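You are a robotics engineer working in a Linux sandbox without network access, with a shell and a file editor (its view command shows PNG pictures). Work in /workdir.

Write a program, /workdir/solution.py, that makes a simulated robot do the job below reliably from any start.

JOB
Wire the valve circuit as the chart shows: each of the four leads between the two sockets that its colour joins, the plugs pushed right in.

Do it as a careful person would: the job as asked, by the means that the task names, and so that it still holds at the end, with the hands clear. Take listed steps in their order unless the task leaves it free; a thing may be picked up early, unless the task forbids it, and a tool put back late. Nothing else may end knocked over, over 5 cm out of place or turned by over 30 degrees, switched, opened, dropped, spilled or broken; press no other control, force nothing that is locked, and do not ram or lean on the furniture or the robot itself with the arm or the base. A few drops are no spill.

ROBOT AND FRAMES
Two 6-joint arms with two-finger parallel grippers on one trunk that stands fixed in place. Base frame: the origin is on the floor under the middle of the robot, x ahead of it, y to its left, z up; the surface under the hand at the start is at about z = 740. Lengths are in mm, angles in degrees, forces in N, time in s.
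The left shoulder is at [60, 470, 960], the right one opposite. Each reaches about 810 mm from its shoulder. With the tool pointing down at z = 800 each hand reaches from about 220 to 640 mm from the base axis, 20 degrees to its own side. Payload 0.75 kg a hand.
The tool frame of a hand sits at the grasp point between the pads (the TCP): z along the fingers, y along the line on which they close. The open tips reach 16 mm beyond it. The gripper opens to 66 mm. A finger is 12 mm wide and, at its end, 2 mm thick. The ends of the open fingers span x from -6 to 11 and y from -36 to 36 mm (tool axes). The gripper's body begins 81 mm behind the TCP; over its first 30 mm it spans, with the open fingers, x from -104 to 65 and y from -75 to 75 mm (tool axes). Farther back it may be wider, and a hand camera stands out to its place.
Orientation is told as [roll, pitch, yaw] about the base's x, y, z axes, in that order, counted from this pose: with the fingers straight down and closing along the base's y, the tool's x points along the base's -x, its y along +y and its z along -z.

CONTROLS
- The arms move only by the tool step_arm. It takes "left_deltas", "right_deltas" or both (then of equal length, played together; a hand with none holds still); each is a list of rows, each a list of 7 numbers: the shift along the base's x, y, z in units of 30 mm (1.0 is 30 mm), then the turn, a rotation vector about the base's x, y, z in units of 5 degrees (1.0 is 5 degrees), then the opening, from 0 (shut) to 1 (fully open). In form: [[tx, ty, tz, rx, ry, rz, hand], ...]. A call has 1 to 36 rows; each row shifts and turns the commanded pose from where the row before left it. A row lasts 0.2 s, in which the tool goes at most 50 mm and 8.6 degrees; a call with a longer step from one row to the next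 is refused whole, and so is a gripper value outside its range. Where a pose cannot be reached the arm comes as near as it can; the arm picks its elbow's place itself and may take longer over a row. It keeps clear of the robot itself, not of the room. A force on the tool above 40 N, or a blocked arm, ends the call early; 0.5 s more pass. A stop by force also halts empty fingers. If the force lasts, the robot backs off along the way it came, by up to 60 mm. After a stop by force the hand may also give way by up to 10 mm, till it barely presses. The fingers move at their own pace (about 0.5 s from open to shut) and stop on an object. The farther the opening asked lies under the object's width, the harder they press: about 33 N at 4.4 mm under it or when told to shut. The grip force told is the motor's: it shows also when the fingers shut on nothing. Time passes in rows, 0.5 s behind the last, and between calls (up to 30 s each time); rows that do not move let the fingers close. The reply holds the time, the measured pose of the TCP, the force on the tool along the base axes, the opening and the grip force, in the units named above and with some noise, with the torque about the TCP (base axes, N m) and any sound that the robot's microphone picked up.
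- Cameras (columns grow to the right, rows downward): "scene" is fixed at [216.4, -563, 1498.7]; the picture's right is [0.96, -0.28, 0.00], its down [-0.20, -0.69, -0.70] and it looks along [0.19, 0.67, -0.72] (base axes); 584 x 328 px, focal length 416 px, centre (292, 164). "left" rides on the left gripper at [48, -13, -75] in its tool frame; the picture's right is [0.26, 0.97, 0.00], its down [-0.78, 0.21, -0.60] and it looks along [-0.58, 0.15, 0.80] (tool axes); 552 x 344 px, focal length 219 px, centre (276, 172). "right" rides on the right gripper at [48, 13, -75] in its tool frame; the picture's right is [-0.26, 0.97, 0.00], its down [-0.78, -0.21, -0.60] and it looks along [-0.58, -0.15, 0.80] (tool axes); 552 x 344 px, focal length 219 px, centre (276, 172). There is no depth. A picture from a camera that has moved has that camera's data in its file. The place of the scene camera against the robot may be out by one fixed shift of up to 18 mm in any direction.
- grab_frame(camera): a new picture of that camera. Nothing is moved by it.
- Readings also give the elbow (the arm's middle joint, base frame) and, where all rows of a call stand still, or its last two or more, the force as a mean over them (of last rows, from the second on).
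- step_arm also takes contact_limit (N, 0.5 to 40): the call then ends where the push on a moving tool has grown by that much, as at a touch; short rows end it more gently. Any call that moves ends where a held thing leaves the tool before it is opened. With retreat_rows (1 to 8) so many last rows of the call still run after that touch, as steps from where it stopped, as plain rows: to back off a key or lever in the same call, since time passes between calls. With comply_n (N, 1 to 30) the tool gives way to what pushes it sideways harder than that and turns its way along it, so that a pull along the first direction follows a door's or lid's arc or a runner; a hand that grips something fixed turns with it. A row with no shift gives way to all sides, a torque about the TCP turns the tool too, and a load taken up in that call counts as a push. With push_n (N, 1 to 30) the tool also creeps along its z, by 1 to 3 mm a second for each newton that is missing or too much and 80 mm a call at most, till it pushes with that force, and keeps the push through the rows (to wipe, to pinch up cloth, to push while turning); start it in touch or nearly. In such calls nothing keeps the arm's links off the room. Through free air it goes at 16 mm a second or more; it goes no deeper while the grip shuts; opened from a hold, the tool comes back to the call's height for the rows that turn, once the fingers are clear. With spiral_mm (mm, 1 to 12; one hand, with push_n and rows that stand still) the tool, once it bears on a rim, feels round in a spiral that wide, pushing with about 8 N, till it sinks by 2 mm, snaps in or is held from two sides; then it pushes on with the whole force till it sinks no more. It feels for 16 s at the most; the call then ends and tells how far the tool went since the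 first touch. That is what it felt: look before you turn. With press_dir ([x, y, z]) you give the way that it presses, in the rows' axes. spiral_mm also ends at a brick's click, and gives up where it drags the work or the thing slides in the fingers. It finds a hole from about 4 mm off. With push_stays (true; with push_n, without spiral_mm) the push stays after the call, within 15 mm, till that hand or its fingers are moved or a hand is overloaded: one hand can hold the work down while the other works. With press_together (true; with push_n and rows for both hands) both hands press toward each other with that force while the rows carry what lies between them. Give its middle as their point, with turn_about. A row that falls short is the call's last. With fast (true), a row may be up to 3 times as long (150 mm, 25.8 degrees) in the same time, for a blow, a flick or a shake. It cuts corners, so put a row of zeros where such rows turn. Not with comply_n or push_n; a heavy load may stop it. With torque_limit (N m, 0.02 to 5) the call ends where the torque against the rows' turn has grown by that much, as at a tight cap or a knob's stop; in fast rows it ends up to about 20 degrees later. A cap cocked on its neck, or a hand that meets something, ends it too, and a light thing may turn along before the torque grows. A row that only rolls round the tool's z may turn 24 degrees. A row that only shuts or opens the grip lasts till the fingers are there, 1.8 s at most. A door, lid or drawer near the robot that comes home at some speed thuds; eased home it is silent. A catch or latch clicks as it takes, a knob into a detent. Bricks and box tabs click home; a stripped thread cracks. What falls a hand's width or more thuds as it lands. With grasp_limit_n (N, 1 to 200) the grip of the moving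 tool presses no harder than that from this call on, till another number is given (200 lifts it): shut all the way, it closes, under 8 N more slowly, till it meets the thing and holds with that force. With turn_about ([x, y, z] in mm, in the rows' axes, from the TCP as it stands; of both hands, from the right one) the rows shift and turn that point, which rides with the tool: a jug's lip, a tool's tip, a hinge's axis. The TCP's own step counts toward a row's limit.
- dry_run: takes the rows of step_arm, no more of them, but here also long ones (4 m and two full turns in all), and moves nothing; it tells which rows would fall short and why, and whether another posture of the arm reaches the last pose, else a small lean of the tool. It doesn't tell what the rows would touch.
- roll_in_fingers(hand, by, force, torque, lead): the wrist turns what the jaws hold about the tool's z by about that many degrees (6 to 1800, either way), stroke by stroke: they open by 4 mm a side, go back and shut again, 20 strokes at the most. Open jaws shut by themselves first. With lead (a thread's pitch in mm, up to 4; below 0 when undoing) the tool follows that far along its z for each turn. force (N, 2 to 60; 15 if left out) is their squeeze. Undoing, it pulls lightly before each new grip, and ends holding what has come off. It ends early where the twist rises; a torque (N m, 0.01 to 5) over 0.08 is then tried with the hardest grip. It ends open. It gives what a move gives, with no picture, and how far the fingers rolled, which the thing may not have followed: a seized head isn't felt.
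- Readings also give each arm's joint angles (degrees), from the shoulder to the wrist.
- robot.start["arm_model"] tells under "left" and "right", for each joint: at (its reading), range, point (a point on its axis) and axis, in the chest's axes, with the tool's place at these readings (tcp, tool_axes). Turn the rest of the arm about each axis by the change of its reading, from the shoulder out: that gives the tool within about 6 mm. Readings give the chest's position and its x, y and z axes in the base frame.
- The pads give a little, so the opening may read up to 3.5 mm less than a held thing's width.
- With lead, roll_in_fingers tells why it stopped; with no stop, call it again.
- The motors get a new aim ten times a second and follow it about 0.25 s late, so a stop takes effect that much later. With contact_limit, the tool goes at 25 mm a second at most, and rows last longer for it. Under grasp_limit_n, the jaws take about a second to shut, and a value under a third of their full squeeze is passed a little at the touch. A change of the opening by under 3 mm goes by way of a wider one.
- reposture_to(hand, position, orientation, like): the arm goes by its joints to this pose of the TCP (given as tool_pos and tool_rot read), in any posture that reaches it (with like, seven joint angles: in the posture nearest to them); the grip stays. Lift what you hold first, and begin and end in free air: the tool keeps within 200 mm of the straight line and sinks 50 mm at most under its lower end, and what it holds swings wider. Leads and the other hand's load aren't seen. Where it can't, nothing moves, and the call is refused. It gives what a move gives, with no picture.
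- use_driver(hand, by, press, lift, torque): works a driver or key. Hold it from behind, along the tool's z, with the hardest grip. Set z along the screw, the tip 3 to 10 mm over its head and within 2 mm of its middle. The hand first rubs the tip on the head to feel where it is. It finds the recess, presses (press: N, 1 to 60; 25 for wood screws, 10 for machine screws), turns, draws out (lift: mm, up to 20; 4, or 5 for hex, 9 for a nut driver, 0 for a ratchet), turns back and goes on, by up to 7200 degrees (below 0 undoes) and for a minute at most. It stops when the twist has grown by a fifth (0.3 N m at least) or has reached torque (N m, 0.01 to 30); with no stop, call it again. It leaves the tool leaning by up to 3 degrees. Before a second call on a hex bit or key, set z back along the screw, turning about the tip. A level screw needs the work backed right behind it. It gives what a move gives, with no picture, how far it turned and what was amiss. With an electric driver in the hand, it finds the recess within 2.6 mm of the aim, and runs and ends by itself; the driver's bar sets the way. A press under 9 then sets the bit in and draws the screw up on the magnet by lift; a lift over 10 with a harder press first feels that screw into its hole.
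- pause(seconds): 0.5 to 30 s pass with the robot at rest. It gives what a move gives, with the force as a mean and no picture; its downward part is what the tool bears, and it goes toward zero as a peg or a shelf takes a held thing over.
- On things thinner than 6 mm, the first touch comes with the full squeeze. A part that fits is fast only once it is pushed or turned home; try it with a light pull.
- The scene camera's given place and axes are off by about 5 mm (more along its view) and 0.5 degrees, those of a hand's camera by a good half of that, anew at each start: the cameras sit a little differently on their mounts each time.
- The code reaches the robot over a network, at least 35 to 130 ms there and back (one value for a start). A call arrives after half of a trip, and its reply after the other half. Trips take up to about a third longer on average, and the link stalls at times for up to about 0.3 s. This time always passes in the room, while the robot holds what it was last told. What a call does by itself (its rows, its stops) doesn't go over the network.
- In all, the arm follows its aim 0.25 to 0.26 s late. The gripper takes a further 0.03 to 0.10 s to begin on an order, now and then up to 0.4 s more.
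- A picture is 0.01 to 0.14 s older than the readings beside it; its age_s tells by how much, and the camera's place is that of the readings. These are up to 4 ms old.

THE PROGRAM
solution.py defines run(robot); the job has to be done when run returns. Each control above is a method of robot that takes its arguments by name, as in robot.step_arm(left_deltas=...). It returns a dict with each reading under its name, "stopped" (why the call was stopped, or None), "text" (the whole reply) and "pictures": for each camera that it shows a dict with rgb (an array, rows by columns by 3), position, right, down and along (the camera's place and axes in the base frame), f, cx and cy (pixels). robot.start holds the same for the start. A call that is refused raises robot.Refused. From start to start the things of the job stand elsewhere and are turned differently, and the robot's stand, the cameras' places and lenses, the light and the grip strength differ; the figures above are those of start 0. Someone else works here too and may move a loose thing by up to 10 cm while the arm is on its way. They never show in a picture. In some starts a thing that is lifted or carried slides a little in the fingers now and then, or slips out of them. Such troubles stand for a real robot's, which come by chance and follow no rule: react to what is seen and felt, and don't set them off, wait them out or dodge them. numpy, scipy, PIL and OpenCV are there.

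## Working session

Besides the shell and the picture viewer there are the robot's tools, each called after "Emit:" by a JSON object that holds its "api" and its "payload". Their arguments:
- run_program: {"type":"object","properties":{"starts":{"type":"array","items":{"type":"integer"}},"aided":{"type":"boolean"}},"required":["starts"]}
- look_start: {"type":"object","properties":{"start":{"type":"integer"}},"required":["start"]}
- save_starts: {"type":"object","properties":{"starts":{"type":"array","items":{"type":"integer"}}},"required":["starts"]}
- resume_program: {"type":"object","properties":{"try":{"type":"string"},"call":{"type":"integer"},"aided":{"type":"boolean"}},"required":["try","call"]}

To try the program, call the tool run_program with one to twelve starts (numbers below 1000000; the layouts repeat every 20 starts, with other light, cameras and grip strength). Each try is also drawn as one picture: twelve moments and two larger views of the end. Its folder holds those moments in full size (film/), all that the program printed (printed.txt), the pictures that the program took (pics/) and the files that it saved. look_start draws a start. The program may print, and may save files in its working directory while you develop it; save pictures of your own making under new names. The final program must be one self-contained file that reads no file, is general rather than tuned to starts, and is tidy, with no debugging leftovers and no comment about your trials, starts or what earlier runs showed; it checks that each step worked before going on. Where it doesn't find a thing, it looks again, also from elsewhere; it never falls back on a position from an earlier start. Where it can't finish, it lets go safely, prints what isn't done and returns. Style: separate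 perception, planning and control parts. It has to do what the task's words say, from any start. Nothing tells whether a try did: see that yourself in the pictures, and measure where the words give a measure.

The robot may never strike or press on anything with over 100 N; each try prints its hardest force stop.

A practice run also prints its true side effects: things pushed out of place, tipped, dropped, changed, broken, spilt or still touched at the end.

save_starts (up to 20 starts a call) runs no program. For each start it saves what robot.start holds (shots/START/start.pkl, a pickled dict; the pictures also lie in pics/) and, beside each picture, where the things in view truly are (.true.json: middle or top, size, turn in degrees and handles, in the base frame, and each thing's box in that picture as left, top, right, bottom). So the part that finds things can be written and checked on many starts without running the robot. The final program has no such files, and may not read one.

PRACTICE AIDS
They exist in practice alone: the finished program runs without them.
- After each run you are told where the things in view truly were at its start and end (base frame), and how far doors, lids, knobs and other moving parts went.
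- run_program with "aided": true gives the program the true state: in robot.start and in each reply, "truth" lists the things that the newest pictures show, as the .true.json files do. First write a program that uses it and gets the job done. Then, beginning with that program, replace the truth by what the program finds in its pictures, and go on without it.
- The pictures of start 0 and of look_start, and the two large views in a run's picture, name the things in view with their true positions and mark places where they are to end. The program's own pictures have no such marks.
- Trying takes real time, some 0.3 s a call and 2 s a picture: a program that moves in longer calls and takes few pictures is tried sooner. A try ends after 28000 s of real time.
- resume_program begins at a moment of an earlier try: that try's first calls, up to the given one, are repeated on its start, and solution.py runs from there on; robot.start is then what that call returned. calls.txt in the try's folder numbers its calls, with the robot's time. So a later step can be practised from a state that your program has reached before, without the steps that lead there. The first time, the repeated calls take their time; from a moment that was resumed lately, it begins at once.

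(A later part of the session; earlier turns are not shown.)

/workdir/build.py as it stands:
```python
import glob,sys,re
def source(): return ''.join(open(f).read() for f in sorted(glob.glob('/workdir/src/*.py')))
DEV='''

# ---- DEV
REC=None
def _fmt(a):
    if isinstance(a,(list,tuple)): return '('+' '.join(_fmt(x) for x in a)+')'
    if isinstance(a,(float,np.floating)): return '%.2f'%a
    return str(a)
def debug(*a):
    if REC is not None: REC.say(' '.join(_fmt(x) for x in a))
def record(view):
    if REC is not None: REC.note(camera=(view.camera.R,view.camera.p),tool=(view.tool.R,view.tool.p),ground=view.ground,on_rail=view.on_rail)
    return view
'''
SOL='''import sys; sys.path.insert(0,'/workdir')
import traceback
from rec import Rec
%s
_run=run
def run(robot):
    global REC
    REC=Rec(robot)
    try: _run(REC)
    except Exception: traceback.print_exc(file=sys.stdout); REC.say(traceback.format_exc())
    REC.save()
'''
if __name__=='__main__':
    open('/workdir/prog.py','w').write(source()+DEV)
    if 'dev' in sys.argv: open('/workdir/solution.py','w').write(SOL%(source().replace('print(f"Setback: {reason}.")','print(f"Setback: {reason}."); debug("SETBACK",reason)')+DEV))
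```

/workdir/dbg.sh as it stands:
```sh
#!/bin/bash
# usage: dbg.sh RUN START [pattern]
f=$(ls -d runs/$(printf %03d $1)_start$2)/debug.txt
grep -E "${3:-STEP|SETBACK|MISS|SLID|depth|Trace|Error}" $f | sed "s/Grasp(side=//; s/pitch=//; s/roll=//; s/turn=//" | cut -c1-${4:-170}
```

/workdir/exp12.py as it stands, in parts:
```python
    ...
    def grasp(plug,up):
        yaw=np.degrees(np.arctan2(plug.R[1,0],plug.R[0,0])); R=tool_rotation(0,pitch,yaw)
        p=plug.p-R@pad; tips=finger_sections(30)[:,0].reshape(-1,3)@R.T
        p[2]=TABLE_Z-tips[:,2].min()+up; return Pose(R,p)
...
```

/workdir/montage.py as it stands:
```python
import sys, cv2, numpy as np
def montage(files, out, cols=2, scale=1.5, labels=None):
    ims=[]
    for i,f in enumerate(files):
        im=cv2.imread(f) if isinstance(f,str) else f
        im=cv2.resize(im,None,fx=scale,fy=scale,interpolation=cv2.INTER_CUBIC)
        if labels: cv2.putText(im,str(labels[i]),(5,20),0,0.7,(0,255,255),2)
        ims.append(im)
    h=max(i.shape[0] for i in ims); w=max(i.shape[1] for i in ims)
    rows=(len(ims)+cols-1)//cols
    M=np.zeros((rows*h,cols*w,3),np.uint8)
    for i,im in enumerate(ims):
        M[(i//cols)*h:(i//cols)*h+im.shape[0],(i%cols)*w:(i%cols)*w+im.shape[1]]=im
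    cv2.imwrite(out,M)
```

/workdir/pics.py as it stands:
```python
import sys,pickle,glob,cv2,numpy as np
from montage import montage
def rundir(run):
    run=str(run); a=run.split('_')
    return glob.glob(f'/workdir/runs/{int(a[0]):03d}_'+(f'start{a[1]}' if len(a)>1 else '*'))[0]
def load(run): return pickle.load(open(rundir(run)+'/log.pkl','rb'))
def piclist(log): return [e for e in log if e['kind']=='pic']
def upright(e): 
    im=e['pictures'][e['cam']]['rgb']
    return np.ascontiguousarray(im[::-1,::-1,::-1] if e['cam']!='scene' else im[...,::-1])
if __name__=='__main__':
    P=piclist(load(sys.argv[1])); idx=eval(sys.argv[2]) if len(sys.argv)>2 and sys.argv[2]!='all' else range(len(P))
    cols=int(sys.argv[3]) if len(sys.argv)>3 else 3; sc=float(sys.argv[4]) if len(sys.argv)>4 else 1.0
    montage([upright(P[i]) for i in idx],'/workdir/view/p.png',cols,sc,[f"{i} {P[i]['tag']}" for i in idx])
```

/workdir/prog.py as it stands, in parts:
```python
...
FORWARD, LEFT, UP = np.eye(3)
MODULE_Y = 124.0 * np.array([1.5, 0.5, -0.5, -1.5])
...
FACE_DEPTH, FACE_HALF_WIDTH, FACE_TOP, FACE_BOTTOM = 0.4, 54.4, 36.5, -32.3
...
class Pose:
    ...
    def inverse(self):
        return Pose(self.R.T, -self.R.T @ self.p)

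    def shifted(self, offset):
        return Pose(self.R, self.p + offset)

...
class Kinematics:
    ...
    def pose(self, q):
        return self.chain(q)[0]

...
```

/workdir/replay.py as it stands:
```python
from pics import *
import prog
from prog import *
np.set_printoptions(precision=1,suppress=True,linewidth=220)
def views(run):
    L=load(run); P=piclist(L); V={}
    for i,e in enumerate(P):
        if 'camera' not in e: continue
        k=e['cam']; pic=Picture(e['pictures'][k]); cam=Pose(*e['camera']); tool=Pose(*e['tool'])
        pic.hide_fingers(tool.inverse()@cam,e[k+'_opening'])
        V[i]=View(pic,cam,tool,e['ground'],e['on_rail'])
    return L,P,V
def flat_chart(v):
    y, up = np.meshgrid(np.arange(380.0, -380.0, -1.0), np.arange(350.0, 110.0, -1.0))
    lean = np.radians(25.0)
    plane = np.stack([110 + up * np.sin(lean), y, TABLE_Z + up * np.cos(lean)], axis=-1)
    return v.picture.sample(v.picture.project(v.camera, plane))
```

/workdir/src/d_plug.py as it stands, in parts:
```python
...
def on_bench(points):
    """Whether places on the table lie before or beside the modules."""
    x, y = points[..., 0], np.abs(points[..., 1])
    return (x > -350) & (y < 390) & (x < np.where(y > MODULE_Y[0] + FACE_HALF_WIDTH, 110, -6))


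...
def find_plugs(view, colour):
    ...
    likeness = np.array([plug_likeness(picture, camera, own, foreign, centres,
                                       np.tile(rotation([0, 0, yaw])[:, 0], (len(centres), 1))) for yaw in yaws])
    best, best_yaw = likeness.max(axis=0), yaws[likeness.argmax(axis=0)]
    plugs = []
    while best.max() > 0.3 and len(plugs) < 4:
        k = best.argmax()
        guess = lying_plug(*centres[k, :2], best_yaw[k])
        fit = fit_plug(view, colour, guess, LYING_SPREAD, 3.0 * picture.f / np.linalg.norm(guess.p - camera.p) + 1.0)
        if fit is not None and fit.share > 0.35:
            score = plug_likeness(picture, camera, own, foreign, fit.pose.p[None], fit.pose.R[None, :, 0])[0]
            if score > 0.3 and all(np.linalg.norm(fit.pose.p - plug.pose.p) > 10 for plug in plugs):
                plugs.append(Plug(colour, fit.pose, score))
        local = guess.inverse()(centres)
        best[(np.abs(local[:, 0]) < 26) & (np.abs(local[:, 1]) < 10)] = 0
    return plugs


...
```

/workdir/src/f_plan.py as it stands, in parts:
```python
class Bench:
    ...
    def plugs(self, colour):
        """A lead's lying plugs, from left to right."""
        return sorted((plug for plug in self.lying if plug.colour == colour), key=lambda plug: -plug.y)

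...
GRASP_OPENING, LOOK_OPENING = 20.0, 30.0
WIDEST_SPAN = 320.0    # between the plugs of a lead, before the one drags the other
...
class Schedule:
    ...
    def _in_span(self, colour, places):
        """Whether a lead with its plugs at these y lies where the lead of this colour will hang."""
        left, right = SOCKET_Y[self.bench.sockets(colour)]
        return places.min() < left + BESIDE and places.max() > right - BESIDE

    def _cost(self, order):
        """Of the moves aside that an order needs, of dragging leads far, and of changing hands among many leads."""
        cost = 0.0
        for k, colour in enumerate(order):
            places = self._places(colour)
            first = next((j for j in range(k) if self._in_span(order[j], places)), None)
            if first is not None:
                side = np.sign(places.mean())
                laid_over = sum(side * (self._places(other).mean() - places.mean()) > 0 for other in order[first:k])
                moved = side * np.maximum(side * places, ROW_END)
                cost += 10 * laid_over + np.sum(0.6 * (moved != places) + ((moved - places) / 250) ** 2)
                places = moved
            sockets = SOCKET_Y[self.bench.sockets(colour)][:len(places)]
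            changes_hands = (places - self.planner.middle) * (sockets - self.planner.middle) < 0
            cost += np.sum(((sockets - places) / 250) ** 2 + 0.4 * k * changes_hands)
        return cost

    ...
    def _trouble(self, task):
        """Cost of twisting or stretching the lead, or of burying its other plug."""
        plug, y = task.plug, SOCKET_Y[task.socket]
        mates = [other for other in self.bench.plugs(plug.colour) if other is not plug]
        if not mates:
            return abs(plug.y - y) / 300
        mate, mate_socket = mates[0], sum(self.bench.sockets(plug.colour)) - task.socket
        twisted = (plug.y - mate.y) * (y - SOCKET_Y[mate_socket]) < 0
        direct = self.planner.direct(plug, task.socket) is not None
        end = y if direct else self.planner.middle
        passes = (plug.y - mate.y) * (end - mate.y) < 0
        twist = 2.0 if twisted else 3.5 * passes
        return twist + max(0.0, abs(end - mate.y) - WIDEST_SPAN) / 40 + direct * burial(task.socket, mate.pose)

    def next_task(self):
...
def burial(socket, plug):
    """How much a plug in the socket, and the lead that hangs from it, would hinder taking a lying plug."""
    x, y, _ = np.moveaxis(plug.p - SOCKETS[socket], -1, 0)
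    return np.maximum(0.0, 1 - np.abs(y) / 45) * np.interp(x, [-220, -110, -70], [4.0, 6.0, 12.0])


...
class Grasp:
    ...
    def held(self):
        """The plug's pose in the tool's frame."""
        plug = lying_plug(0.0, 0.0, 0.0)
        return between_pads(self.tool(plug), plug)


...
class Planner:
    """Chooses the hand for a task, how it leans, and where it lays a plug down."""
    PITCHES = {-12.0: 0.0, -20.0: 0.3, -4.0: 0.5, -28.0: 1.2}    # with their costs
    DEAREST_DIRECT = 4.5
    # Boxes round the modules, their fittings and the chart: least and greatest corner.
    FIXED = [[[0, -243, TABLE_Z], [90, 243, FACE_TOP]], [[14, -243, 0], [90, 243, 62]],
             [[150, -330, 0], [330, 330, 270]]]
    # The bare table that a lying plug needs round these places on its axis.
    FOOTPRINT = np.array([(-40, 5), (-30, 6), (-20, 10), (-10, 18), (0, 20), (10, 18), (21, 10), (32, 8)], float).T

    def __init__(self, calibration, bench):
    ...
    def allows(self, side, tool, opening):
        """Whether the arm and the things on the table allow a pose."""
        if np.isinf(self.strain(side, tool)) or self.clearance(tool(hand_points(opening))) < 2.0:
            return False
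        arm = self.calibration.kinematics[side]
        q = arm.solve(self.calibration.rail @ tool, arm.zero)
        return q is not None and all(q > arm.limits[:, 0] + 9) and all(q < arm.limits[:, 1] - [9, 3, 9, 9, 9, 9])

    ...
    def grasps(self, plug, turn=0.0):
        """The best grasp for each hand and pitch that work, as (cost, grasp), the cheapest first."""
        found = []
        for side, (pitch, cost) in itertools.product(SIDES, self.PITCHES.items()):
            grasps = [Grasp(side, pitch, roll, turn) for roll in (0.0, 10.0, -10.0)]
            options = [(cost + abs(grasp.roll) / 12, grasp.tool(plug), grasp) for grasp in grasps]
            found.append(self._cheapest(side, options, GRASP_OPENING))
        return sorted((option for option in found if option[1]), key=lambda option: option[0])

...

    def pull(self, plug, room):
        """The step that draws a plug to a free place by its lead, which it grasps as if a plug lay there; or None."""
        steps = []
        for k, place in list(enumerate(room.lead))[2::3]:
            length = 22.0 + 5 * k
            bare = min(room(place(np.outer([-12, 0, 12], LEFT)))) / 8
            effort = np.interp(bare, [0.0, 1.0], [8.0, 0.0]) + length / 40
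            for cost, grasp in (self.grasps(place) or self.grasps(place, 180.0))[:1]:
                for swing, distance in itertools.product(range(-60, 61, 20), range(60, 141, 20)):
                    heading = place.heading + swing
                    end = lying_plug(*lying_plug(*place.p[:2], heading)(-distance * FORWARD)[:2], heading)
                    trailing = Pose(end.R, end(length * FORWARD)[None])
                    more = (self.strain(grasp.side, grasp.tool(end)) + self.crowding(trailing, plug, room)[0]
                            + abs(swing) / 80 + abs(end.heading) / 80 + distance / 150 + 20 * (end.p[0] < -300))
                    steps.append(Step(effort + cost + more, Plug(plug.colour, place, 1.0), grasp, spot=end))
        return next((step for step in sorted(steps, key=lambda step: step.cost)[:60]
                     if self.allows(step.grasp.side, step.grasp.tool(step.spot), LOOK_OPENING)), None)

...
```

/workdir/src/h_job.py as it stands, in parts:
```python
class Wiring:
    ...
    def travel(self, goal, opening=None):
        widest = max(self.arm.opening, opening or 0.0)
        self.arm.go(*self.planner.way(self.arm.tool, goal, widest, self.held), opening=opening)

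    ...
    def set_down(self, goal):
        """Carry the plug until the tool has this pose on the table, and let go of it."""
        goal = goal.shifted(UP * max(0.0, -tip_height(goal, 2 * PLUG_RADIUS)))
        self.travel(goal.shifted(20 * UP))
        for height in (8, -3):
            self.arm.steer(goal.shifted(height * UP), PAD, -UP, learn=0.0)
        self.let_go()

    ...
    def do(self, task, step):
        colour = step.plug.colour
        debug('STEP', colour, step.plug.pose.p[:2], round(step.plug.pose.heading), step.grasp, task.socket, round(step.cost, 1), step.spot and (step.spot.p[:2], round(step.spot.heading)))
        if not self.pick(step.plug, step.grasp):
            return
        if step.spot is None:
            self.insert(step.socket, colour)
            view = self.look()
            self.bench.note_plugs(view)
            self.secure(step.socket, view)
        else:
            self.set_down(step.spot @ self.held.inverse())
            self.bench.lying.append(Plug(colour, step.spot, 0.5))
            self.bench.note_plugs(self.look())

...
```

```bash
cd /workdir && python3 - <<'E'
s=open('src/f_plan.py').read()
def sub(a,b):
    global s
    assert s.count(a)==1,a; s=s.replace(a,b)
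sub("np.sum(0.6 * (moved != places) +","np.sum((moved != places) +")
sub('''            changes_hands = (places - self.planner.middle) * (sockets - self.planner.middle) < 0
            cost += np.sum(((sockets - places) / 250) ** 2 + 0.4 * k * changes_hands)
''','''            middle = np.array([self.planner.middle])
            crowd = sum(self._in_span(other, middle) for other in order[:k])
            cost += np.sum(((sockets - places) / 250) ** 2 + 0.7 * crowd * ((places - middle) * (sockets - middle) < 0))
''')
sub('''        return twist + max(0.0, abs(end - mate.y) - WIDEST_SPAN) / 40 + direct * burial(task.socket, mate.pose)
''','''        stretch = max(0.0, abs(end - mate.y) - WIDEST_SPAN) / 40
        return twist + stretch + (burial(task.socket, mate.pose) if direct else 0.8)
''')
sub("for roll in (0.0, 10.0, -10.0)]","for roll in (0.0, 10.0, -10.0, 18.0, -18.0)]")
sub("(cost + abs(grasp.roll) / 12, grasp","(cost + (grasp.roll / 11) ** 2, grasp")
open('src/f_plan.py','w').write(s)
E
python3 build.py dev; time python3 t_order.py | cut -c1-220
```

```text
0 0.0 ['red', 'gre', 'blu', 'bla'] k>371 k>335 b>299 b>263 r-23:0 r-64~2(-140,-2,0) r-2:2 g-170:5 g-223:6 b263~7(-170,-10,0) b299:3 b-10:7 k335:1 k371:4
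1 0.0 ['red', 'gre', 'blu', 'bla'] k>371 k>335 b>299 b>263 r-49:0 r-84:2 g-171:5 g-214:6 b263~7(-170,-10,0) b299:3 b-10:7 k335:1 k371:4
2 50.0 ['red', 'gre', 'blu', 'bla'] b>299 b>263 r-76:0 r-121~2(-140,-50,0) r-50:2 g-172:5 g-218:6 b263~7(-160,-18,0) b299:3 b-18:7 k283:4 k331:1
3 0.0 ['red', 'gre', 'blu', 'bla'] k>371 k>335 b>299 b>263 r-15:0 r-61~2(-140,-2,0) r-2:2 g-228:5 g-272:6 b263~7(-170,-10,0) b299:3 b-10:7 k335:1 k371:4
4 0.0 ['red', 'gre', 'blu', 'bla'] b>299 b>263 r-45:0 r-85:2 g-188:5 g-230:6 b263~7(-170,-10,0) b299:3 b-10:7 k279:4 k321:1
5 0.0 ['red', 'gre', 'blu', 'bla'] k>335 b>299 b>263 r-10:0 r-56:2 g-190:5 g-236:6 b263~7(-170,-10,0) b299:3 b-10:7 k282:4 k335:1
6 0.0 ['red', 'gre', 'blu', 'bla'] k>335 b>299 b>263 r-47:0 r-95~2(-150,-10,0) r-10:2 g-218:5 g-264:6 b263~7(-170,-10,0) b299:3 b-10:7 k290:4 k335:1
7 0.0 ['red', 'gre', 'blu', 'bla'] k>371 k>335 b>299 b>263 r6:0 r-34:2 g-151:5 g-198:6 b263~7(-170,-10,0) b299:3 b-10:7 k335:1 k371:4
8 -50.0 ['red', 'gre', 'blu', 'bla'] k>371 k>335 b>299 b>263 r10:0 r-37:2 g-145:5 g-186:6 b263~7(-190,-10,-25) b299:3 b-10:7 k335~4(-170,-10,-25) k371:1 k-10:4
9 -100.0 ['red', 'gre', 'blu', 'bla'] k>335 b>299 b>263 r-20~0(-220,134,0) r134:0 r-65:2 g-187:5 g-235:6 b263~7(-150,134,25) b134:3 b299~7(-150,134,25) b134:7 k277~4(-220,126,0) k335:1 k126:4
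10 0.0 ['red', 'gre', 'blu', 'bla'] b>299 b>263 r-62~0(-150,-10,0) r-10:0 r-108~2(-150,-10,0) r-10:2 g-151:5 g-192:6 b263~7(-170,-10,0) b299:3 b-10:7 k278:4 k316:1
11 0.0 ['red', 'gre', 'blu', 'bla'] k>335 b>299 b>263 r-8:0 r-52:2 g-140:5 g-181:6 b263~7(-170,-10,0) b299:3 b-10:7 k255:4 k335:1
12 0.0 ['red', 'gre', 'blu', 'bla'] k>371 k>335 b>299 b>263 r-34:0 r-73:2 g-186:5 g-233:6 b263~7(-170,-10,0) b299:3 b-10:7 k335:1 k371:4
13 100.0 ['red', 'gre', 'blu', 'bla'] k>371 k>335 b>299 b>263 r-33:0 r-82:2 g-160:5 g-201:6 b263:3 b299~7(-190,-42,25) b-42:7 k335:1 k371:4
14 0.0 ['red', 'gre', 'blu', 'bla'] b>299 b>263 r-32:0 r-76:2 g-144:5 g-190:6 b263~7(-170,-10,0) b299:3 b-10:7 k278~4(-130,-18,-25) k325:1 k-18:4
15 -50.0 ['red', 'gre', 'blu', 'bla'] b>299 b>263 r6:0 r-40:2 g-241:5 g-286:6 b263~7(-190,-10,-25) b299:3 b-10:7 k270~4(-150,-10,-25) k309:1 k-10:4
16 0.0 ['red', 'gre', 'blu', 'bla'] b>299 b>263 r-21:0 r-69:2 g-210:5 g-256:6 b263~7(-170,-10,0) b299:3 b-10:7 k262~4(-140,-10,60) k302:1 k-10:4
17 -100.0 ['gre', 'blu', 'bla', 'red'] g-157:5 g-201:6 r>-299 r>-263 b77:7 b113:3 k158:4 k205:1 r-263:2 r-299:0
18 0.0 ['red', 'gre', 'blu', 'bla'] k>371 k>335 b>299 b>263 r-28:0 r-72~2(-150,-10,0) r-10:2 g-196:5 g-242:6 b263~7(-170,-10,0) b299:3 b-10:7 k335:1 k371:4
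19 -100.0 ['red', 'gre', 'blu', 'bla'] b>299 b>263 r-50~0(-220,134,0) r134:0 r-97:2 g-183:5 g-228:6 b263~7(-150,134,25) b134:3 b299~7(-150,134,25) b134:7 k251~4(-220,126,0) k126:4 k294:1
real	0m17.226s
user	0m15.680s
sys	0m0.146s
```

```bash
cd /workdir && sed -i 's/-28.0: 1.2}    # with their costs/-28.0: 1.2, 12.0: 2.0}    # with their costs/' src/f_plan.py && python3 build.py dev; python3 t_order.py | sed -n '15p;17p' | cut -c1-220
```

```text
14 0.0 ['red', 'gre', 'blu', 'bla'] b>299 b>263 r-32:0 r-76:2 g-144:5 g-190:6 b263~7(-170,-10,0) b299:3 b-10:7 k278~4(-130,-18,-25) k325:1 k-18:4
16 0.0 ['red', 'gre', 'blu', 'bla'] b>299 b>263 r-21:0 r-69:2 g-210:5 g-256:6 b263~7(-170,-10,0) b299:3 b-10:7 k262~4(-140,-10,60) k302:1 k-10:4
```

Emit:
{"api": "run_program", "payload": {"starts": [4,0]}}

```text
start 4: the program ran to its end; ended at 414 s after 303 calls; force stops 0; side effects: none; picture: runs/017_start4/film.png
truly, at the start (base frame, mm): red lead middle [268.0, -24.0, 744.0]; red plug middle [400.0, -45.0, 747.0], turned -102.0 degrees; red plug middle [376.0, -85.0, 746.0], turned -108.0 degrees; black lead middle [398.0, 237.0, 743.0]; black plug middle [496.0, 321.0, 746.0], turned -60.0 degrees; black plug middle [520.0, 279.0, 746.0], turned -60.0 degrees; green lead middle [266.0, -270.0, 743.0]; green plug middle [366.0, -188.0, 746.0], turned -61.0 degrees; green plug middle [389.0, -230.0, 746.0], turned -61.0 degrees; blue lead middle [289.0, 9.0, 744.0]; blue plug middle [401.0, 72.0, 746.0], turned -72.0 degrees; blue plug middle [417.0, 27.0, 746.0], turned -70.0 degrees; end cap middle [330.0, 427.0, 764.0], turned -20.0 degrees; small piston middle [447.0, 429.0, 755.0], turned -90.0 degrees; wiring chart middle [734.0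, 19.0, 893.0], turned -96.0 degrees
truly, at the end (base frame, mm): red lead middle [453.0, 76.0, 772.0]; red plug middle [512.0, 213.0, 780.0], turned -89.0 degrees; red plug middle [512.0, 88.0, 780.0], turned -89.0 degrees; black lead middle [394.0, 63.0, 760.0]; black plug middle [512.0, 162.0, 780.0], turned -90.0 degrees; black plug middle [512.0, -36.0, 780.0], turned -90.0 degrees; green lead middle [387.0, -119.0, 760.0]; green plug middle [512.0, -88.0, 780.0], turned -90.0 degrees; green plug middle [512.0, -162.0, 780.0], turned -90.0 degrees; blue lead middle [443.0, -54.0, 772.0]; blue plug middle [512.0, 37.0, 780.0], turned -91.0 degrees; blue plug middle [512.0, -213.0, 780.0], turned -90.0 degrees; small parts tray middle [470.0, 475.0, 744.0], turned -90.0 degrees
All eight plugs are right in.

start 0: the program ran to its end; ended at 521 s after 372 calls; force stops 0; side effects: none; picture: runs/017_start0/film.png
truly, at the start (base frame, mm): red lead middle [374.0, -108.0, 744.0]; red plug middle [471.0, -23.0, 746.0], turned -56.0 degrees; red plug middle [495.0, -64.0, 746.0], turned -57.0 degrees; black lead middle [271.0, 211.0, 743.0]; black plug middle [398.0, 186.0, 746.0], turned -112.0 degrees; black plug middle [380.0, 142.0, 746.0], turned -112.0 degrees; green lead middle [300.0, -195.0, 743.0]; green plug middle [425.0, -170.0, 747.0], turned -95.0 degrees; green plug middle [428.0, -223.0, 746.0], turned -90.0 degrees; blue lead middle [347.0, 27.0, 743.0]; blue plug middle [464.0, 82.0, 746.0], turned -76.0 degrees; blue plug middle [476.0, 36.0, 746.0], turned -76.0 degrees; end cap middle [330.0, 427.0, 764.0], turned -20.0 degrees; small piston middle [447.0, 429.0, 755.0], turned -90.0 degrees; end cap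 middle [330.0, 485.0, 764.0], turned -55.0 degrees; cap stand middle [330.0, 485.0, 752.0], turned -90.0 degrees
truly, at the end (base frame, mm): red lead middle [412.0, 101.0, 761.0]; red plug middle [512.0, 213.0, 780.0], turned -89.0 degrees; red plug middle [512.0, 88.0, 780.0], turned -90.0 degrees; black lead middle [394.0, 62.0, 761.0]; black plug middle [512.0, 162.0, 780.0], turned -90.0 degrees; black plug middle [512.0, -36.0, 780.0], turned -90.0 degrees; green lead middle [421.0, -61.0, 760.0]; green plug middle [512.0, -88.0, 780.0], turned -90.0 degrees; green plug middle [512.0, -161.0, 780.0], turned -90.0 degrees; blue lead middle [402.0, -88.0, 759.0]; blue plug middle [512.0, 37.0, 780.0], turned -90.0 degrees; end cap middle [330.0, 427.0, 764.0], turned -20.0 degrees; end cap middle [330.0, 485.0, 764.0], turned -55.0 degrees; cap stand middle [330.0, 485.0, 752.0], turned -90.0 degrees; end cap middle [330.0, 543.0, 764.0], turned -90.0 degrees; large piston middle [447.0, 521.0, 755.0], turned -90.0 degrees
All eight plugs are right in.
```

```bash
cd /workdir; for s in 4 0; do ./dbg.sh 17 $s "STEP|SETBACK|MISS|PULL|CROSS|ORDER|Trace" 130; echo; done
```

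```text
[14 p5 t22] ORDER (red green blue black)
[16 p6 t24] STEP blue [-125.7   70.5] 18 'left', -12.0, 0.0, 0.0) None 0.80 ([-140.  302.] 0)
[34 p11 t48] STEP blue [-98.3  11.9] -23 'left', -12.0, 0.0, 0.0) None 1.70 ([-80. 262.] 0)
[50 p15 t71] STEP red [-126.2  -45.2] -12 'left', -20.0, 0.0, 0.0) 0 1.10 None
[52 p16 t75] STEP red [-130.2  -11.8] -70 'left', -12.0, 0.0, 0.0) 0 0.10 None
[78 p22 t109] STEP red [-159.8  -69.3] -68 'left', -20.0, 0.0, 0.0) 2 0.50 None
[106 p28 t145] STEP green [-160.9 -188.1] 29 'right', -12.0, 0.0, 0.0) 5 0.20 None
[134 p34 t182] STEP green [-136.4 -230.1] 29 'right', -12.0, 0.0, 0.0) 6 0.00 None
[136 p35 t185] STEP green [-123.  -237.8] -41 'right', -12.0, 0.0, 0.0) 6 0.00 None
[166 p42 t225] STEP blue [-71.7 265.5] 33 'left', -12.0, 0.0, 0.0) 7 1.00 ([-160.  -10.] 0)
[182 p46 t247] STEP blue [-136.9  304.2] 37 'left', -20.0, 0.0, 0.0) 3 0.70 None
[209 p52 t283] STEP blue [-160.2   -8.1] -54 'right', -12.0, 10.0, 0.0) 7 0.90 None
[235 p58 t319] STEP black [ -7.9 274.9] 31 'left', -20.0, -10.0, 0.0) 4 3.20 None
[263 p64 t358] STEP black [-32.2 315.4] 30 'left', -12.0, 0.0, 0.0) 1 0.00 None
[267 p66 t365] STEP black [-54.1 271.2] 62 'left', -20.0, 0.0, 0.0) 1 0.30 None

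[14 p5 t22] ORDER (red green blue black)
[16 p6 t24] STEP black [-127.9  183.4] -22 'left', -12.0, 0.0, 0.0) None 1.10 ([-90. 318.] 0)
[34 p11 t48] STEP black [-147.   142.6] -26 'left', -12.0, 0.0, 0.0) None 1.10 ([-20. 318.] 0)
[38 p13 t54] STEP black [-145.   140.3] -39 'left', -12.0, 0.0, 0.0) None 1.10 ([-20. 318.] 0)
[56 p18 t78] STEP blue [-64.7  79.4] 15 'left', -12.0, 0.0, 0.0) None 1.10 ([-70. 270.] 0)
[74 p23 t102] STEP blue [-51.2  35. ] -38 'left', -20.0, 0.0, 0.0) None 2.20 ([-10. 262.] 0)
[90 p27 t125] STEP red [-56.3 -25.4] 35 'left', -12.0, -18.0, 0.0) 0 3.70 None
[117 p34 t163] STEP red [-32.1 -59. ] -23 'left', -28.0, -10.0, 0.0) 2 3.50 None
[144 p40 t201] STEP green [-124.9  -32.8] -56 'right', -12.0, 10.0, 0.0) 5 1.10 None
[149 p42 t212] STEP green [-101.8 -169. ] -5 'right', -12.0, 0.0, 0.0) 5 0.20 None
[162 p48 t230] STEP green [-92.2  65.9] -10 'right', -20.0, 18.0, 0.0) 5 4.00 None
[188 p54 t266] STEP green [-108.5 -212.4] -51 'right', -12.0, 0.0, 0.0) 6 0.00 None
[192 p56 t272] STEP green [-128.2 -168.2] -68 'right', -12.0, 0.0, 0.0) 6 0.00 None
[221 p63 t313] STEP blue [-11.1 254.6] 5 'left', -20.0, -10.0, 0.0) 7 2.70 ([-200.  -10.] -25)
[237 p67 t336] STEP blue [-43.9 279.7] -5 'left', -20.0, 0.0, 0.0) 3 0.70 None
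[239 p68 t340] STEP blue [-59.6 265.1] 36 'left', -20.0, 0.0, 0.0) 3 0.70 None
[259 p73 t364] MISS
[275 p75 t385] STEP blue [-197.7  -11.6] -68 'right', -12.0, 0.0, 0.0) 7 0.50 None
[278 p76 t393] STEP blue [-198.3  -29.4] -69 'right', -12.0, 0.0, 0.0) 7 0.10 None
[306 p82 t428] STEP black [-20.4 320.2] 12 'left', -20.0, 0.0, 0.0) 4 2.40 None
[333 p88 t466] STEP black [-78.1 330.3] -5 'left', -12.0, 0.0, 0.0) 1 0.00 None
[337 p90 t472] STEP black [-81.5 274. ] 70 'left', -12.0, 0.0, 0.0) 1 0.00 None
```

View /workdir/runs/017_start4/film.png

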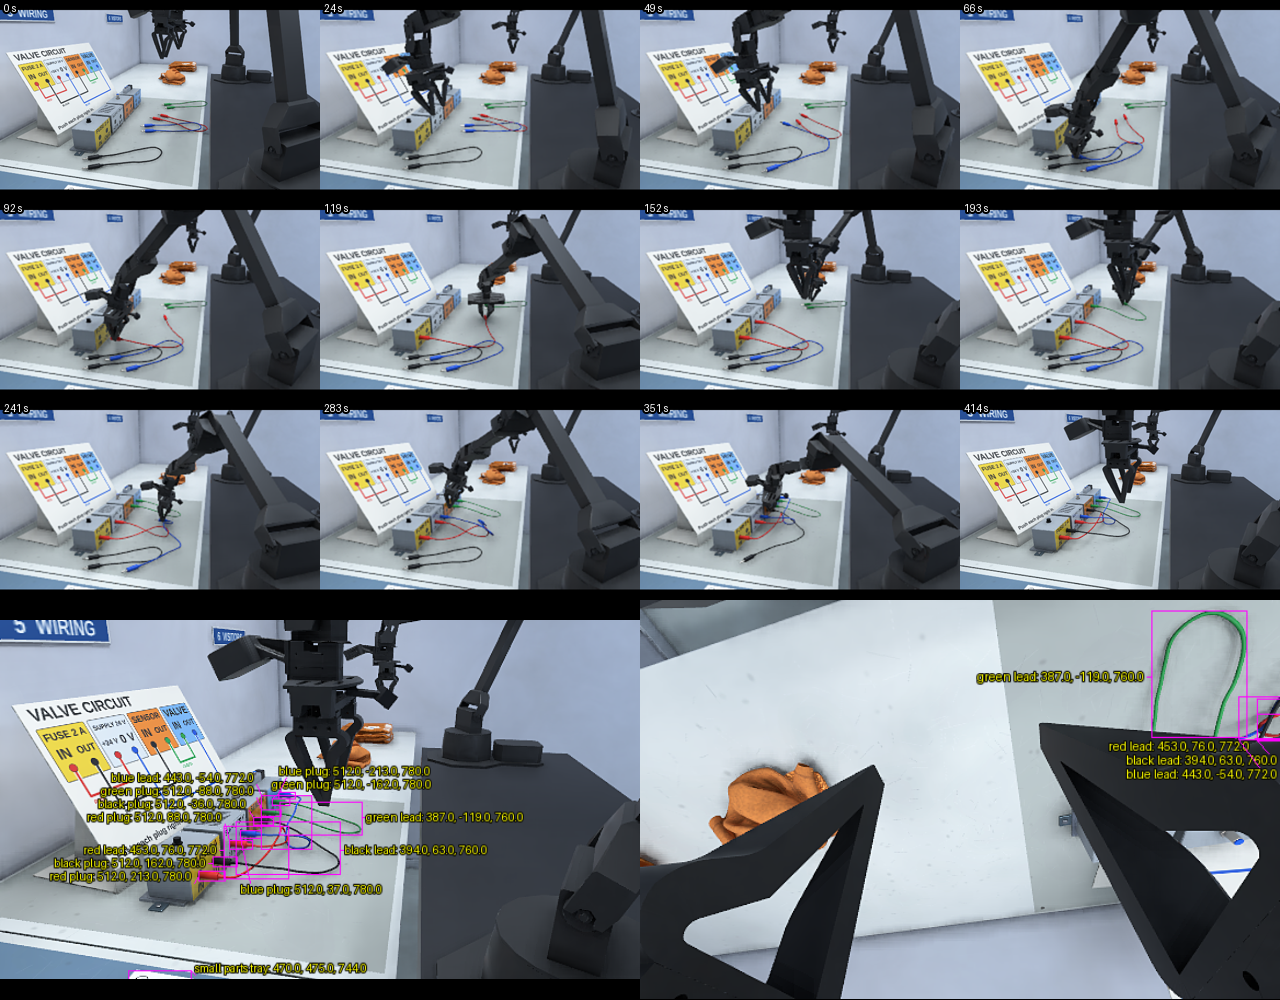

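```bash
cd /workdir && sed -n '/^\[14[0-9] /p;/^\[15[0-9] /p;/^\[16[0-3] /p' runs/017_start0/debug.txt | grep -v look | cut -c1-200; python3 pics.py 17_0 "[39,40,41,42,43,44,45,46,47,48,49,50]" 4 0.8; cp view/p.png view/q.png; python3 pics.py 17_4 "[6,11,41,42,46,47,52,53,58]" 3 1.0
```

```text
[140 p39 t196] press 16 [15.5 -0.1  0.4]
[144 p40 t201] seen ()
[144 p40 t201] depth 2 red 17.19
[144 p40 t201] STEP green [-124.9  -32.8] -56 Grasp(side='right', pitch=-12.0, roll=10.0, turn=0.0) 5 1.10 None
[147 p41 t209] seen ()
[149 p42 t212] seen ((green [-109. -212.] -51 0.95))
[149 p42 t212] STEP green [-101.8 -169. ] -5 Grasp(side='right', pitch=-12.0, roll=0.0, turn=0.0) 5 0.20 None
[151 p43 t214] seen ((black [  63. -234.] -36 0.41) (green [-108. -213.] -51 0.98))
[153 p44 t217] seen ((green [-109. -213.] -51 0.95))
[155 p45 t219] seen ((green [-108. -213.] -51 0.70) (green [-92.  68.] -13 0.48))
[157 p46 t221] seen ((green [-93.  69.] -14 0.95) (green [-109. -212.] -51 0.92))
[159 p47 t224] seen ((green [-109. -212.] -51 0.76))
[162 p48 t230] seen ((black [-23. 318.] 11 0.96) (black [-79. 328.] -5 0.93) (blue [-48. 280.] -5 0.69) (blue [-11. 255.] 5 0.65) (green [-92.  66.] -10 0.50))
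[162 p48 t230] STEP green [-92.2  65.9] -10 Grasp(side='right', pitch=-20.0, roll=18.0, turn=0.0) 5 4.00 None
```

View /workdir/view/q.png

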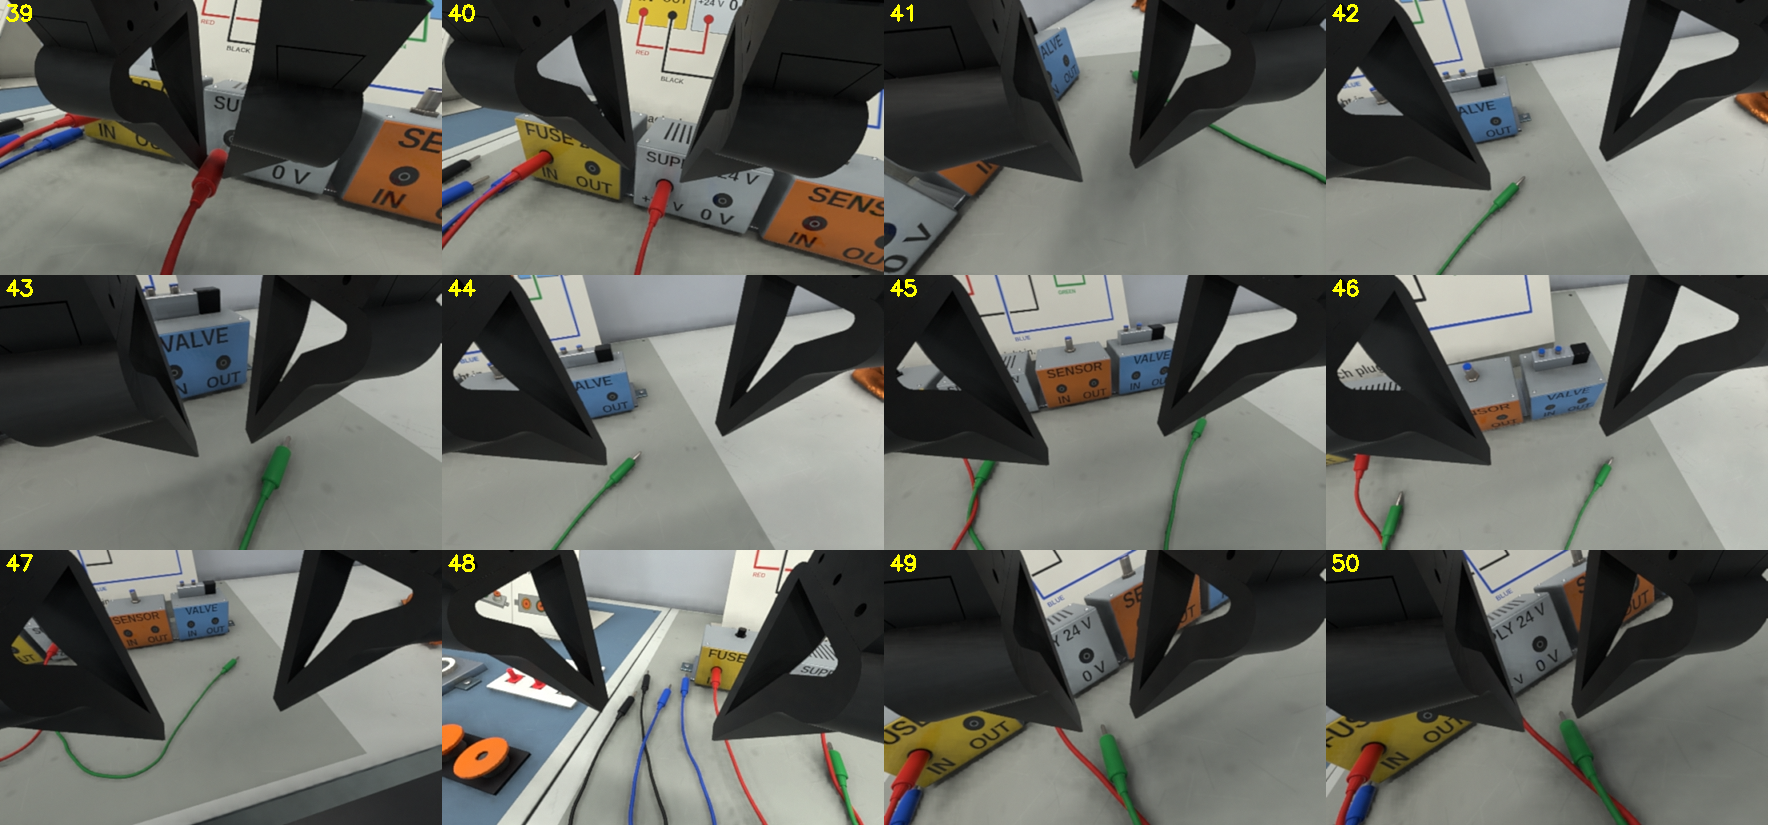

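View /workdir/view/p.png

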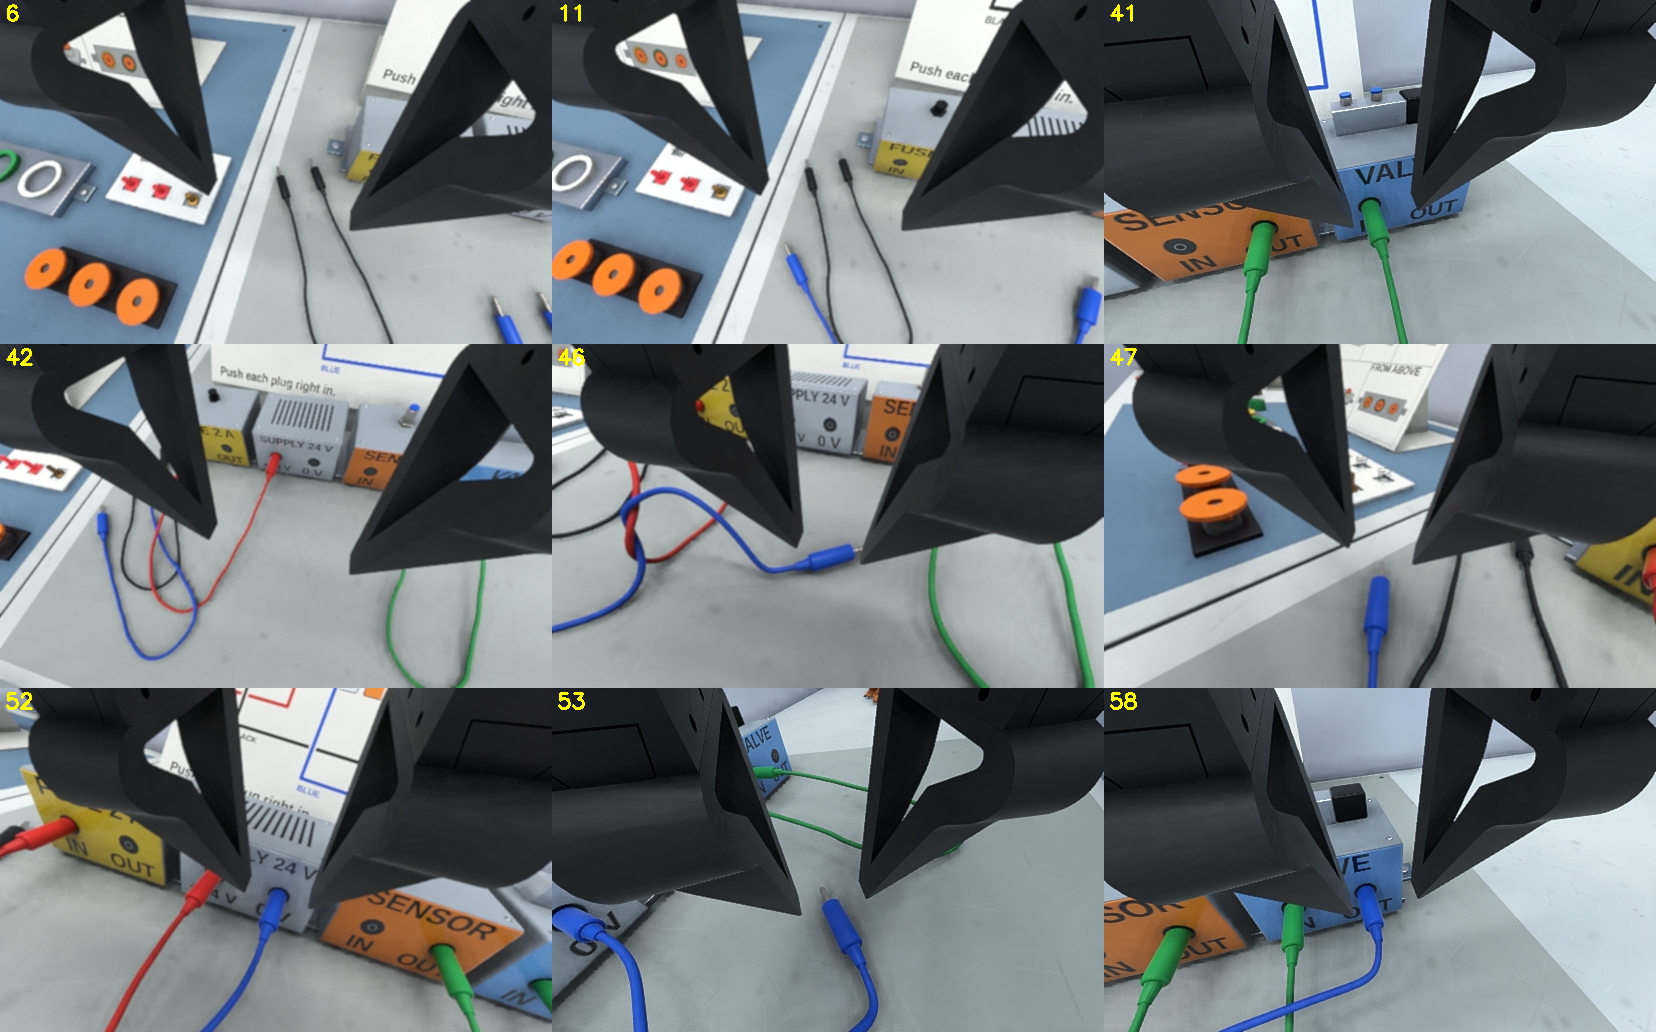

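```bash
cd /workdir && python3 - <<'E'
def sub(f,a,b):
    s=open(f).read(); assert s.count(a)==1,(f,a,s.count(a)); open(f,'w').write(s.replace(a,b))
sub('src/d_plug.py','''    return (x > -350) & (y < 390) & (x < np.where(y > MODULE_Y[0] + FACE_HALF_WIDTH, 110, -6))''',
'''    return (x > -350) & (y < 390) & (x < np.select([y < MODULE_Y[0] + FACE_HALF_WIDTH, y < 285], [-6, 45], 110))''')
sub('src/d_plug.py','''        if fit is not None and fit.share > 0.35:
            score''','''        if fit is not None and fit.share > 0.35 and on_bench(fit.pose.p):
            score''')
sub('src/f_plan.py','''    def pull(self, plug, room):''','''    def swing(self, step):
        """A tool pose high behind the spot, at which the lead's loop hangs clear of the other leads; or None."""
        spans = [np.linalg.norm(mate.pose.p - step.spot.p) for mate in self.bench.plugs(step.plug.colour)]
        high = (step.spot @ step.grasp.held.inverse()).shifted(210 * UP - 50 * FORWARD)
        return high if spans and max(spans) < 160 and self.allows(step.grasp.side, high, LOOK_OPENING) else None

    def pull(self, plug, room):''')
sub('src/h_job.py','''            self.set_down(step.spot @ self.held.inverse())
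''','''            swing = self.planner.swing(step) if task.socket is None else None
            if swing is not None:
                self.travel(swing)
            self.set_down(step.spot @ self.held.inverse())
''')
E
python3 build.py dev
```

```text
(no output)
```

Emit:
{"api": "run_program", "payload": {"starts": [24,7,9,15]}}

```text
start 24: the program ran to its end; ended at 420 s after 304 calls; force stops 0; side effects: none; picture: runs/018_start24/film.png
truly, at the start (base frame, mm): red lead middle [268.0, -24.0, 744.0]; red plug middle [400.0, -45.0, 747.0], turned -102.0 degrees; red plug middle [376.0, -85.0, 746.0], turned -108.0 degrees; black lead middle [398.0, 237.0, 743.0]; black plug middle [496.0, 321.0, 746.0], turned -60.0 degrees; black plug middle [520.0, 279.0, 746.0], turned -60.0 degrees; green lead middle [266.0, -270.0, 743.0]; green plug middle [366.0, -188.0, 746.0], turned -61.0 degrees; green plug middle [389.0, -230.0, 746.0], turned -61.0 degrees; blue lead middle [289.0, 9.0, 744.0]; blue plug middle [401.0, 72.0, 746.0], turned -72.0 degrees; blue plug middle [417.0, 27.0, 746.0], turned -70.0 degrees; end cap middle [330.0, 427.0, 764.0], turned -20.0 degrees; small piston middle [447.0, 429.0, 755.0], turned -90.0 degrees; wiring chart middle [734.0, 18.0, 893.0], turned -96.0 degrees; end cap middle [330.0, 485.0, 764.0], turned -55.0 degrees
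truly, at the end (base frame, mm): red lead middle [451.0, 81.0, 770.0]; red plug middle [513.0, 213.0, 780.0], turned 91.0 degrees; red plug middle [512.0, 88.0, 780.0], turned -89.0 degrees; black lead middle [394.0, 62.0, 760.0]; black plug middle [512.0, 161.0, 780.0], turned -90.0 degrees; black plug middle [512.0, -36.0, 780.0], turned -91.0 degrees; green lead middle [388.0, -120.0, 759.0]; green plug middle [512.0, -89.0, 780.0], turned -90.0 degrees; green plug middle [512.0, -162.0, 780.0], turned -90.0 degrees; blue lead middle [438.0, -53.0, 771.0]; blue plug middle [512.0, 36.0, 780.0], turned -90.0 degrees; blue plug middle [512.0, -213.0, 780.0], turned -90.0 degrees; small parts tray middle [470.0, 475.0, 744.0], turned -90.0 degrees
All eight plugs are right in.

start 7: the program ran to its end; ended at 687 s after 460 calls; force stops 0; side effects: none; picture: runs/018_start7/film.png
truly, at the start (base frame, mm): red lead middle [320.0, 53.0, 745.0]; red plug middle [440.0, 6.0, 746.0], turned -122.0 degrees; red plug middle [415.0, -34.0, 746.0], turned -122.0 degrees; black lead middle [284.0, 123.0, 743.0]; black plug middle [376.0, 214.0, 746.0], turned -56.0 degrees; black plug middle [402.0, 174.0, 746.0], turned -56.0 degrees; green lead middle [336.0, -144.0, 743.0]; green plug middle [465.0, -151.0, 746.0], turned -104.0 degrees; green plug middle [454.0, -198.0, 746.0], turned -104.0 degrees; blue lead middle [372.0, 189.0, 746.0]; blue plug middle [497.0, 164.0, 746.0], turned -111.0 degrees; blue plug middle [480.0, 120.0, 746.0], turned -111.0 degrees; end cap middle [330.0, 427.0, 764.0], turned -20.0 degrees; small piston middle [447.0, 429.0, 755.0], turned -90.0 degrees; coil spring middle [493.0, 429.0, 752.0], turned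 50.0 degrees; wiring chart middle [730.0, 78.0, 893.0], turned -86.0 degrees
truly, at the end (base frame, mm): red lead middle [392.0, 138.0, 756.0]; red plug middle [513.0, 213.0, 780.0], turned -90.0 degrees; red plug middle [512.0, 89.0, 780.0], turned -90.0 degrees; black lead middle [356.0, 87.0, 751.0]; black plug middle [382.0, 218.0, 747.0], turned -27.0 degrees; black plug middle [391.0, 200.0, 748.0], turned -2.0 degrees; green lead middle [388.0, -119.0, 759.0]; green plug middle [512.0, -89.0, 780.0], turned -90.0 degrees; green plug middle [512.0, -162.0, 780.0], turned -90.0 degrees; blue lead middle [407.0, -66.0, 765.0]; blue plug middle [512.0, 36.0, 780.0], turned -90.0 degrees; blue plug middle [512.0, -213.0, 780.0], turned -91.0 degrees; end cap middle [330.0, 427.0, 764.0], turned -20.0 degrees; end cap middle [330.0, 485.0, 764.0], turned -55.0 degrees; cap stand middle [330.0, 485.0, 752.0], turned -90.0 degrees; end cap middle [330.0, 543.0, 764.0], turned -90.0 degrees
Setback: a lead lies across the black plug.
Giving up: too many setbacks. Sockets without a plug, counted from the left: [2, 5]

start 9: the program ran to its end; ended at 552 s after 386 calls; force stops 0; side effects: none; picture: runs/018_start9/film.png
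truly, at the start (base frame, mm): red lead middle [318.0, -185.0, 743.0]; red plug middle [429.0, -120.0, 746.0], turned -70.0 degrees; red plug middle [445.0, -165.0, 746.0], turned -70.0 degrees; black lead middle [313.0, 160.0, 743.0]; black plug middle [441.0, 177.0, 746.0], turned -93.0 degrees; black plug middle [438.0, 129.0, 746.0], turned -93.0 degrees; green lead middle [364.0, -325.0, 743.0]; green plug middle [488.0, -287.0, 746.0], turned -84.0 degrees; green plug middle [493.0, -335.0, 746.0], turned -84.0 degrees; blue lead middle [382.0, -45.0, 743.0]; blue plug middle [473.0, 47.0, 746.0], turned -55.0 degrees; blue plug middle [500.0, 8.0, 746.0], turned -55.0 degrees; end cap middle [330.0, 327.0, 764.0], turned -20.0 degrees; wiring chart middle [735.0, -27.0, 893.0], turned -89.0 degrees
truly, at the end (base frame, mm): red lead middle [389.0, 51.0, 760.0]; red plug middle [513.0, 113.0, 780.0], turned -90.0 degrees; red plug middle [512.0, -12.0, 780.0], turned -90.0 degrees; black lead middle [407.0, -37.0, 770.0]; black plug middle [512.0, -137.0, 780.0], turned -90.0 degrees; black plug middle [512.0, 62.0, 780.0], turned -91.0 degrees; green lead middle [388.0, -220.0, 760.0]; green plug middle [512.0, -189.0, 780.0], turned -90.0 degrees; green plug middle [512.0, -262.0, 780.0], turned -90.0 degrees; blue lead middle [415.0, -185.0, 771.0]; blue plug middle [512.0, -314.0, 780.0], turned -90.0 degrees; blue plug middle [512.0, -64.0, 780.0], turned -90.0 degrees; small parts tray middle [470.0, 375.0, 744.0], turned -90.0 degrees; coil spring middle [493.0, 329.0, 752.0], turned 50.0 degrees
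All eight plugs are right in.

start 15: the program ran to its end; ended at 656 s after 465 calls; force stops 0; side effects: none; picture: runs/018_start15/film.png
truly, at the start (base frame, mm): red lead middle [344.0, -16.0, 745.0]; red plug middle [479.0, -44.0, 746.0], turned -102.0 degrees; red plug middle [440.0, -90.0, 746.0], turned -118.0 degrees; black lead middle [425.0, 305.0, 743.0]; black plug middle [548.0, 259.0, 746.0], turned -127.0 degrees; black plug middle [519.0, 220.0, 746.0], turned -127.0 degrees; green lead middle [370.0, -272.0, 743.0]; green plug middle [497.0, -291.0, 746.0], turned -110.0 degrees; green plug middle [481.0, -336.0, 746.0], turned -110.0 degrees; blue lead middle [325.0, 26.0, 743.0]; blue plug middle [430.0, 101.0, 746.0], turned -66.0 degrees; blue plug middle [449.0, 59.0, 746.0], turned -69.0 degrees; end cap middle [330.0, 377.0, 764.0], turned -20.0 degrees; small piston middle [447.0, 379.0, 755.0], turned -90.0 degrees; coil spring middle [493.0, 379.0, 752.0], turned 50.0 degrees; end cap middle [330.0, 435.0, 764.0], turned -55.0 degrees
truly, at the end (base frame, mm): red lead middle [389.0, 101.0, 760.0]; red plug middle [512.0, 163.0, 780.0], turned -90.0 degrees; red plug middle [512.0, 38.0, 780.0], turned -90.0 degrees; black lead middle [394.0, 11.0, 761.0]; black plug middle [512.0, 112.0, 780.0], turned -90.0 degrees; black plug middle [512.0, -87.0, 780.0], turned -89.0 degrees; green lead middle [388.0, -170.0, 759.0]; green plug middle [512.0, -139.0, 780.0], turned -90.0 degrees; green plug middle [512.0, -212.0, 780.0], turned -90.0 degrees; blue lead middle [402.0, -139.0, 763.0]; blue plug middle [512.0, -14.0, 780.0], turned -90.0 degrees; blue plug middle [512.0, -264.0, 780.0], turned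 -90.0 degrees; end cap middle [330.0, 377.0, 764.0], turned -20.0 degrees; end cap middle [330.0, 435.0, 764.0], turned -55.0 degrees; cap stand middle [330.0, 435.0, 752.0], turned -90.0 degrees; end cap middle [330.0, 493.0, 764.0], turned -90.0 degrees
All eight plugs are right in.
```

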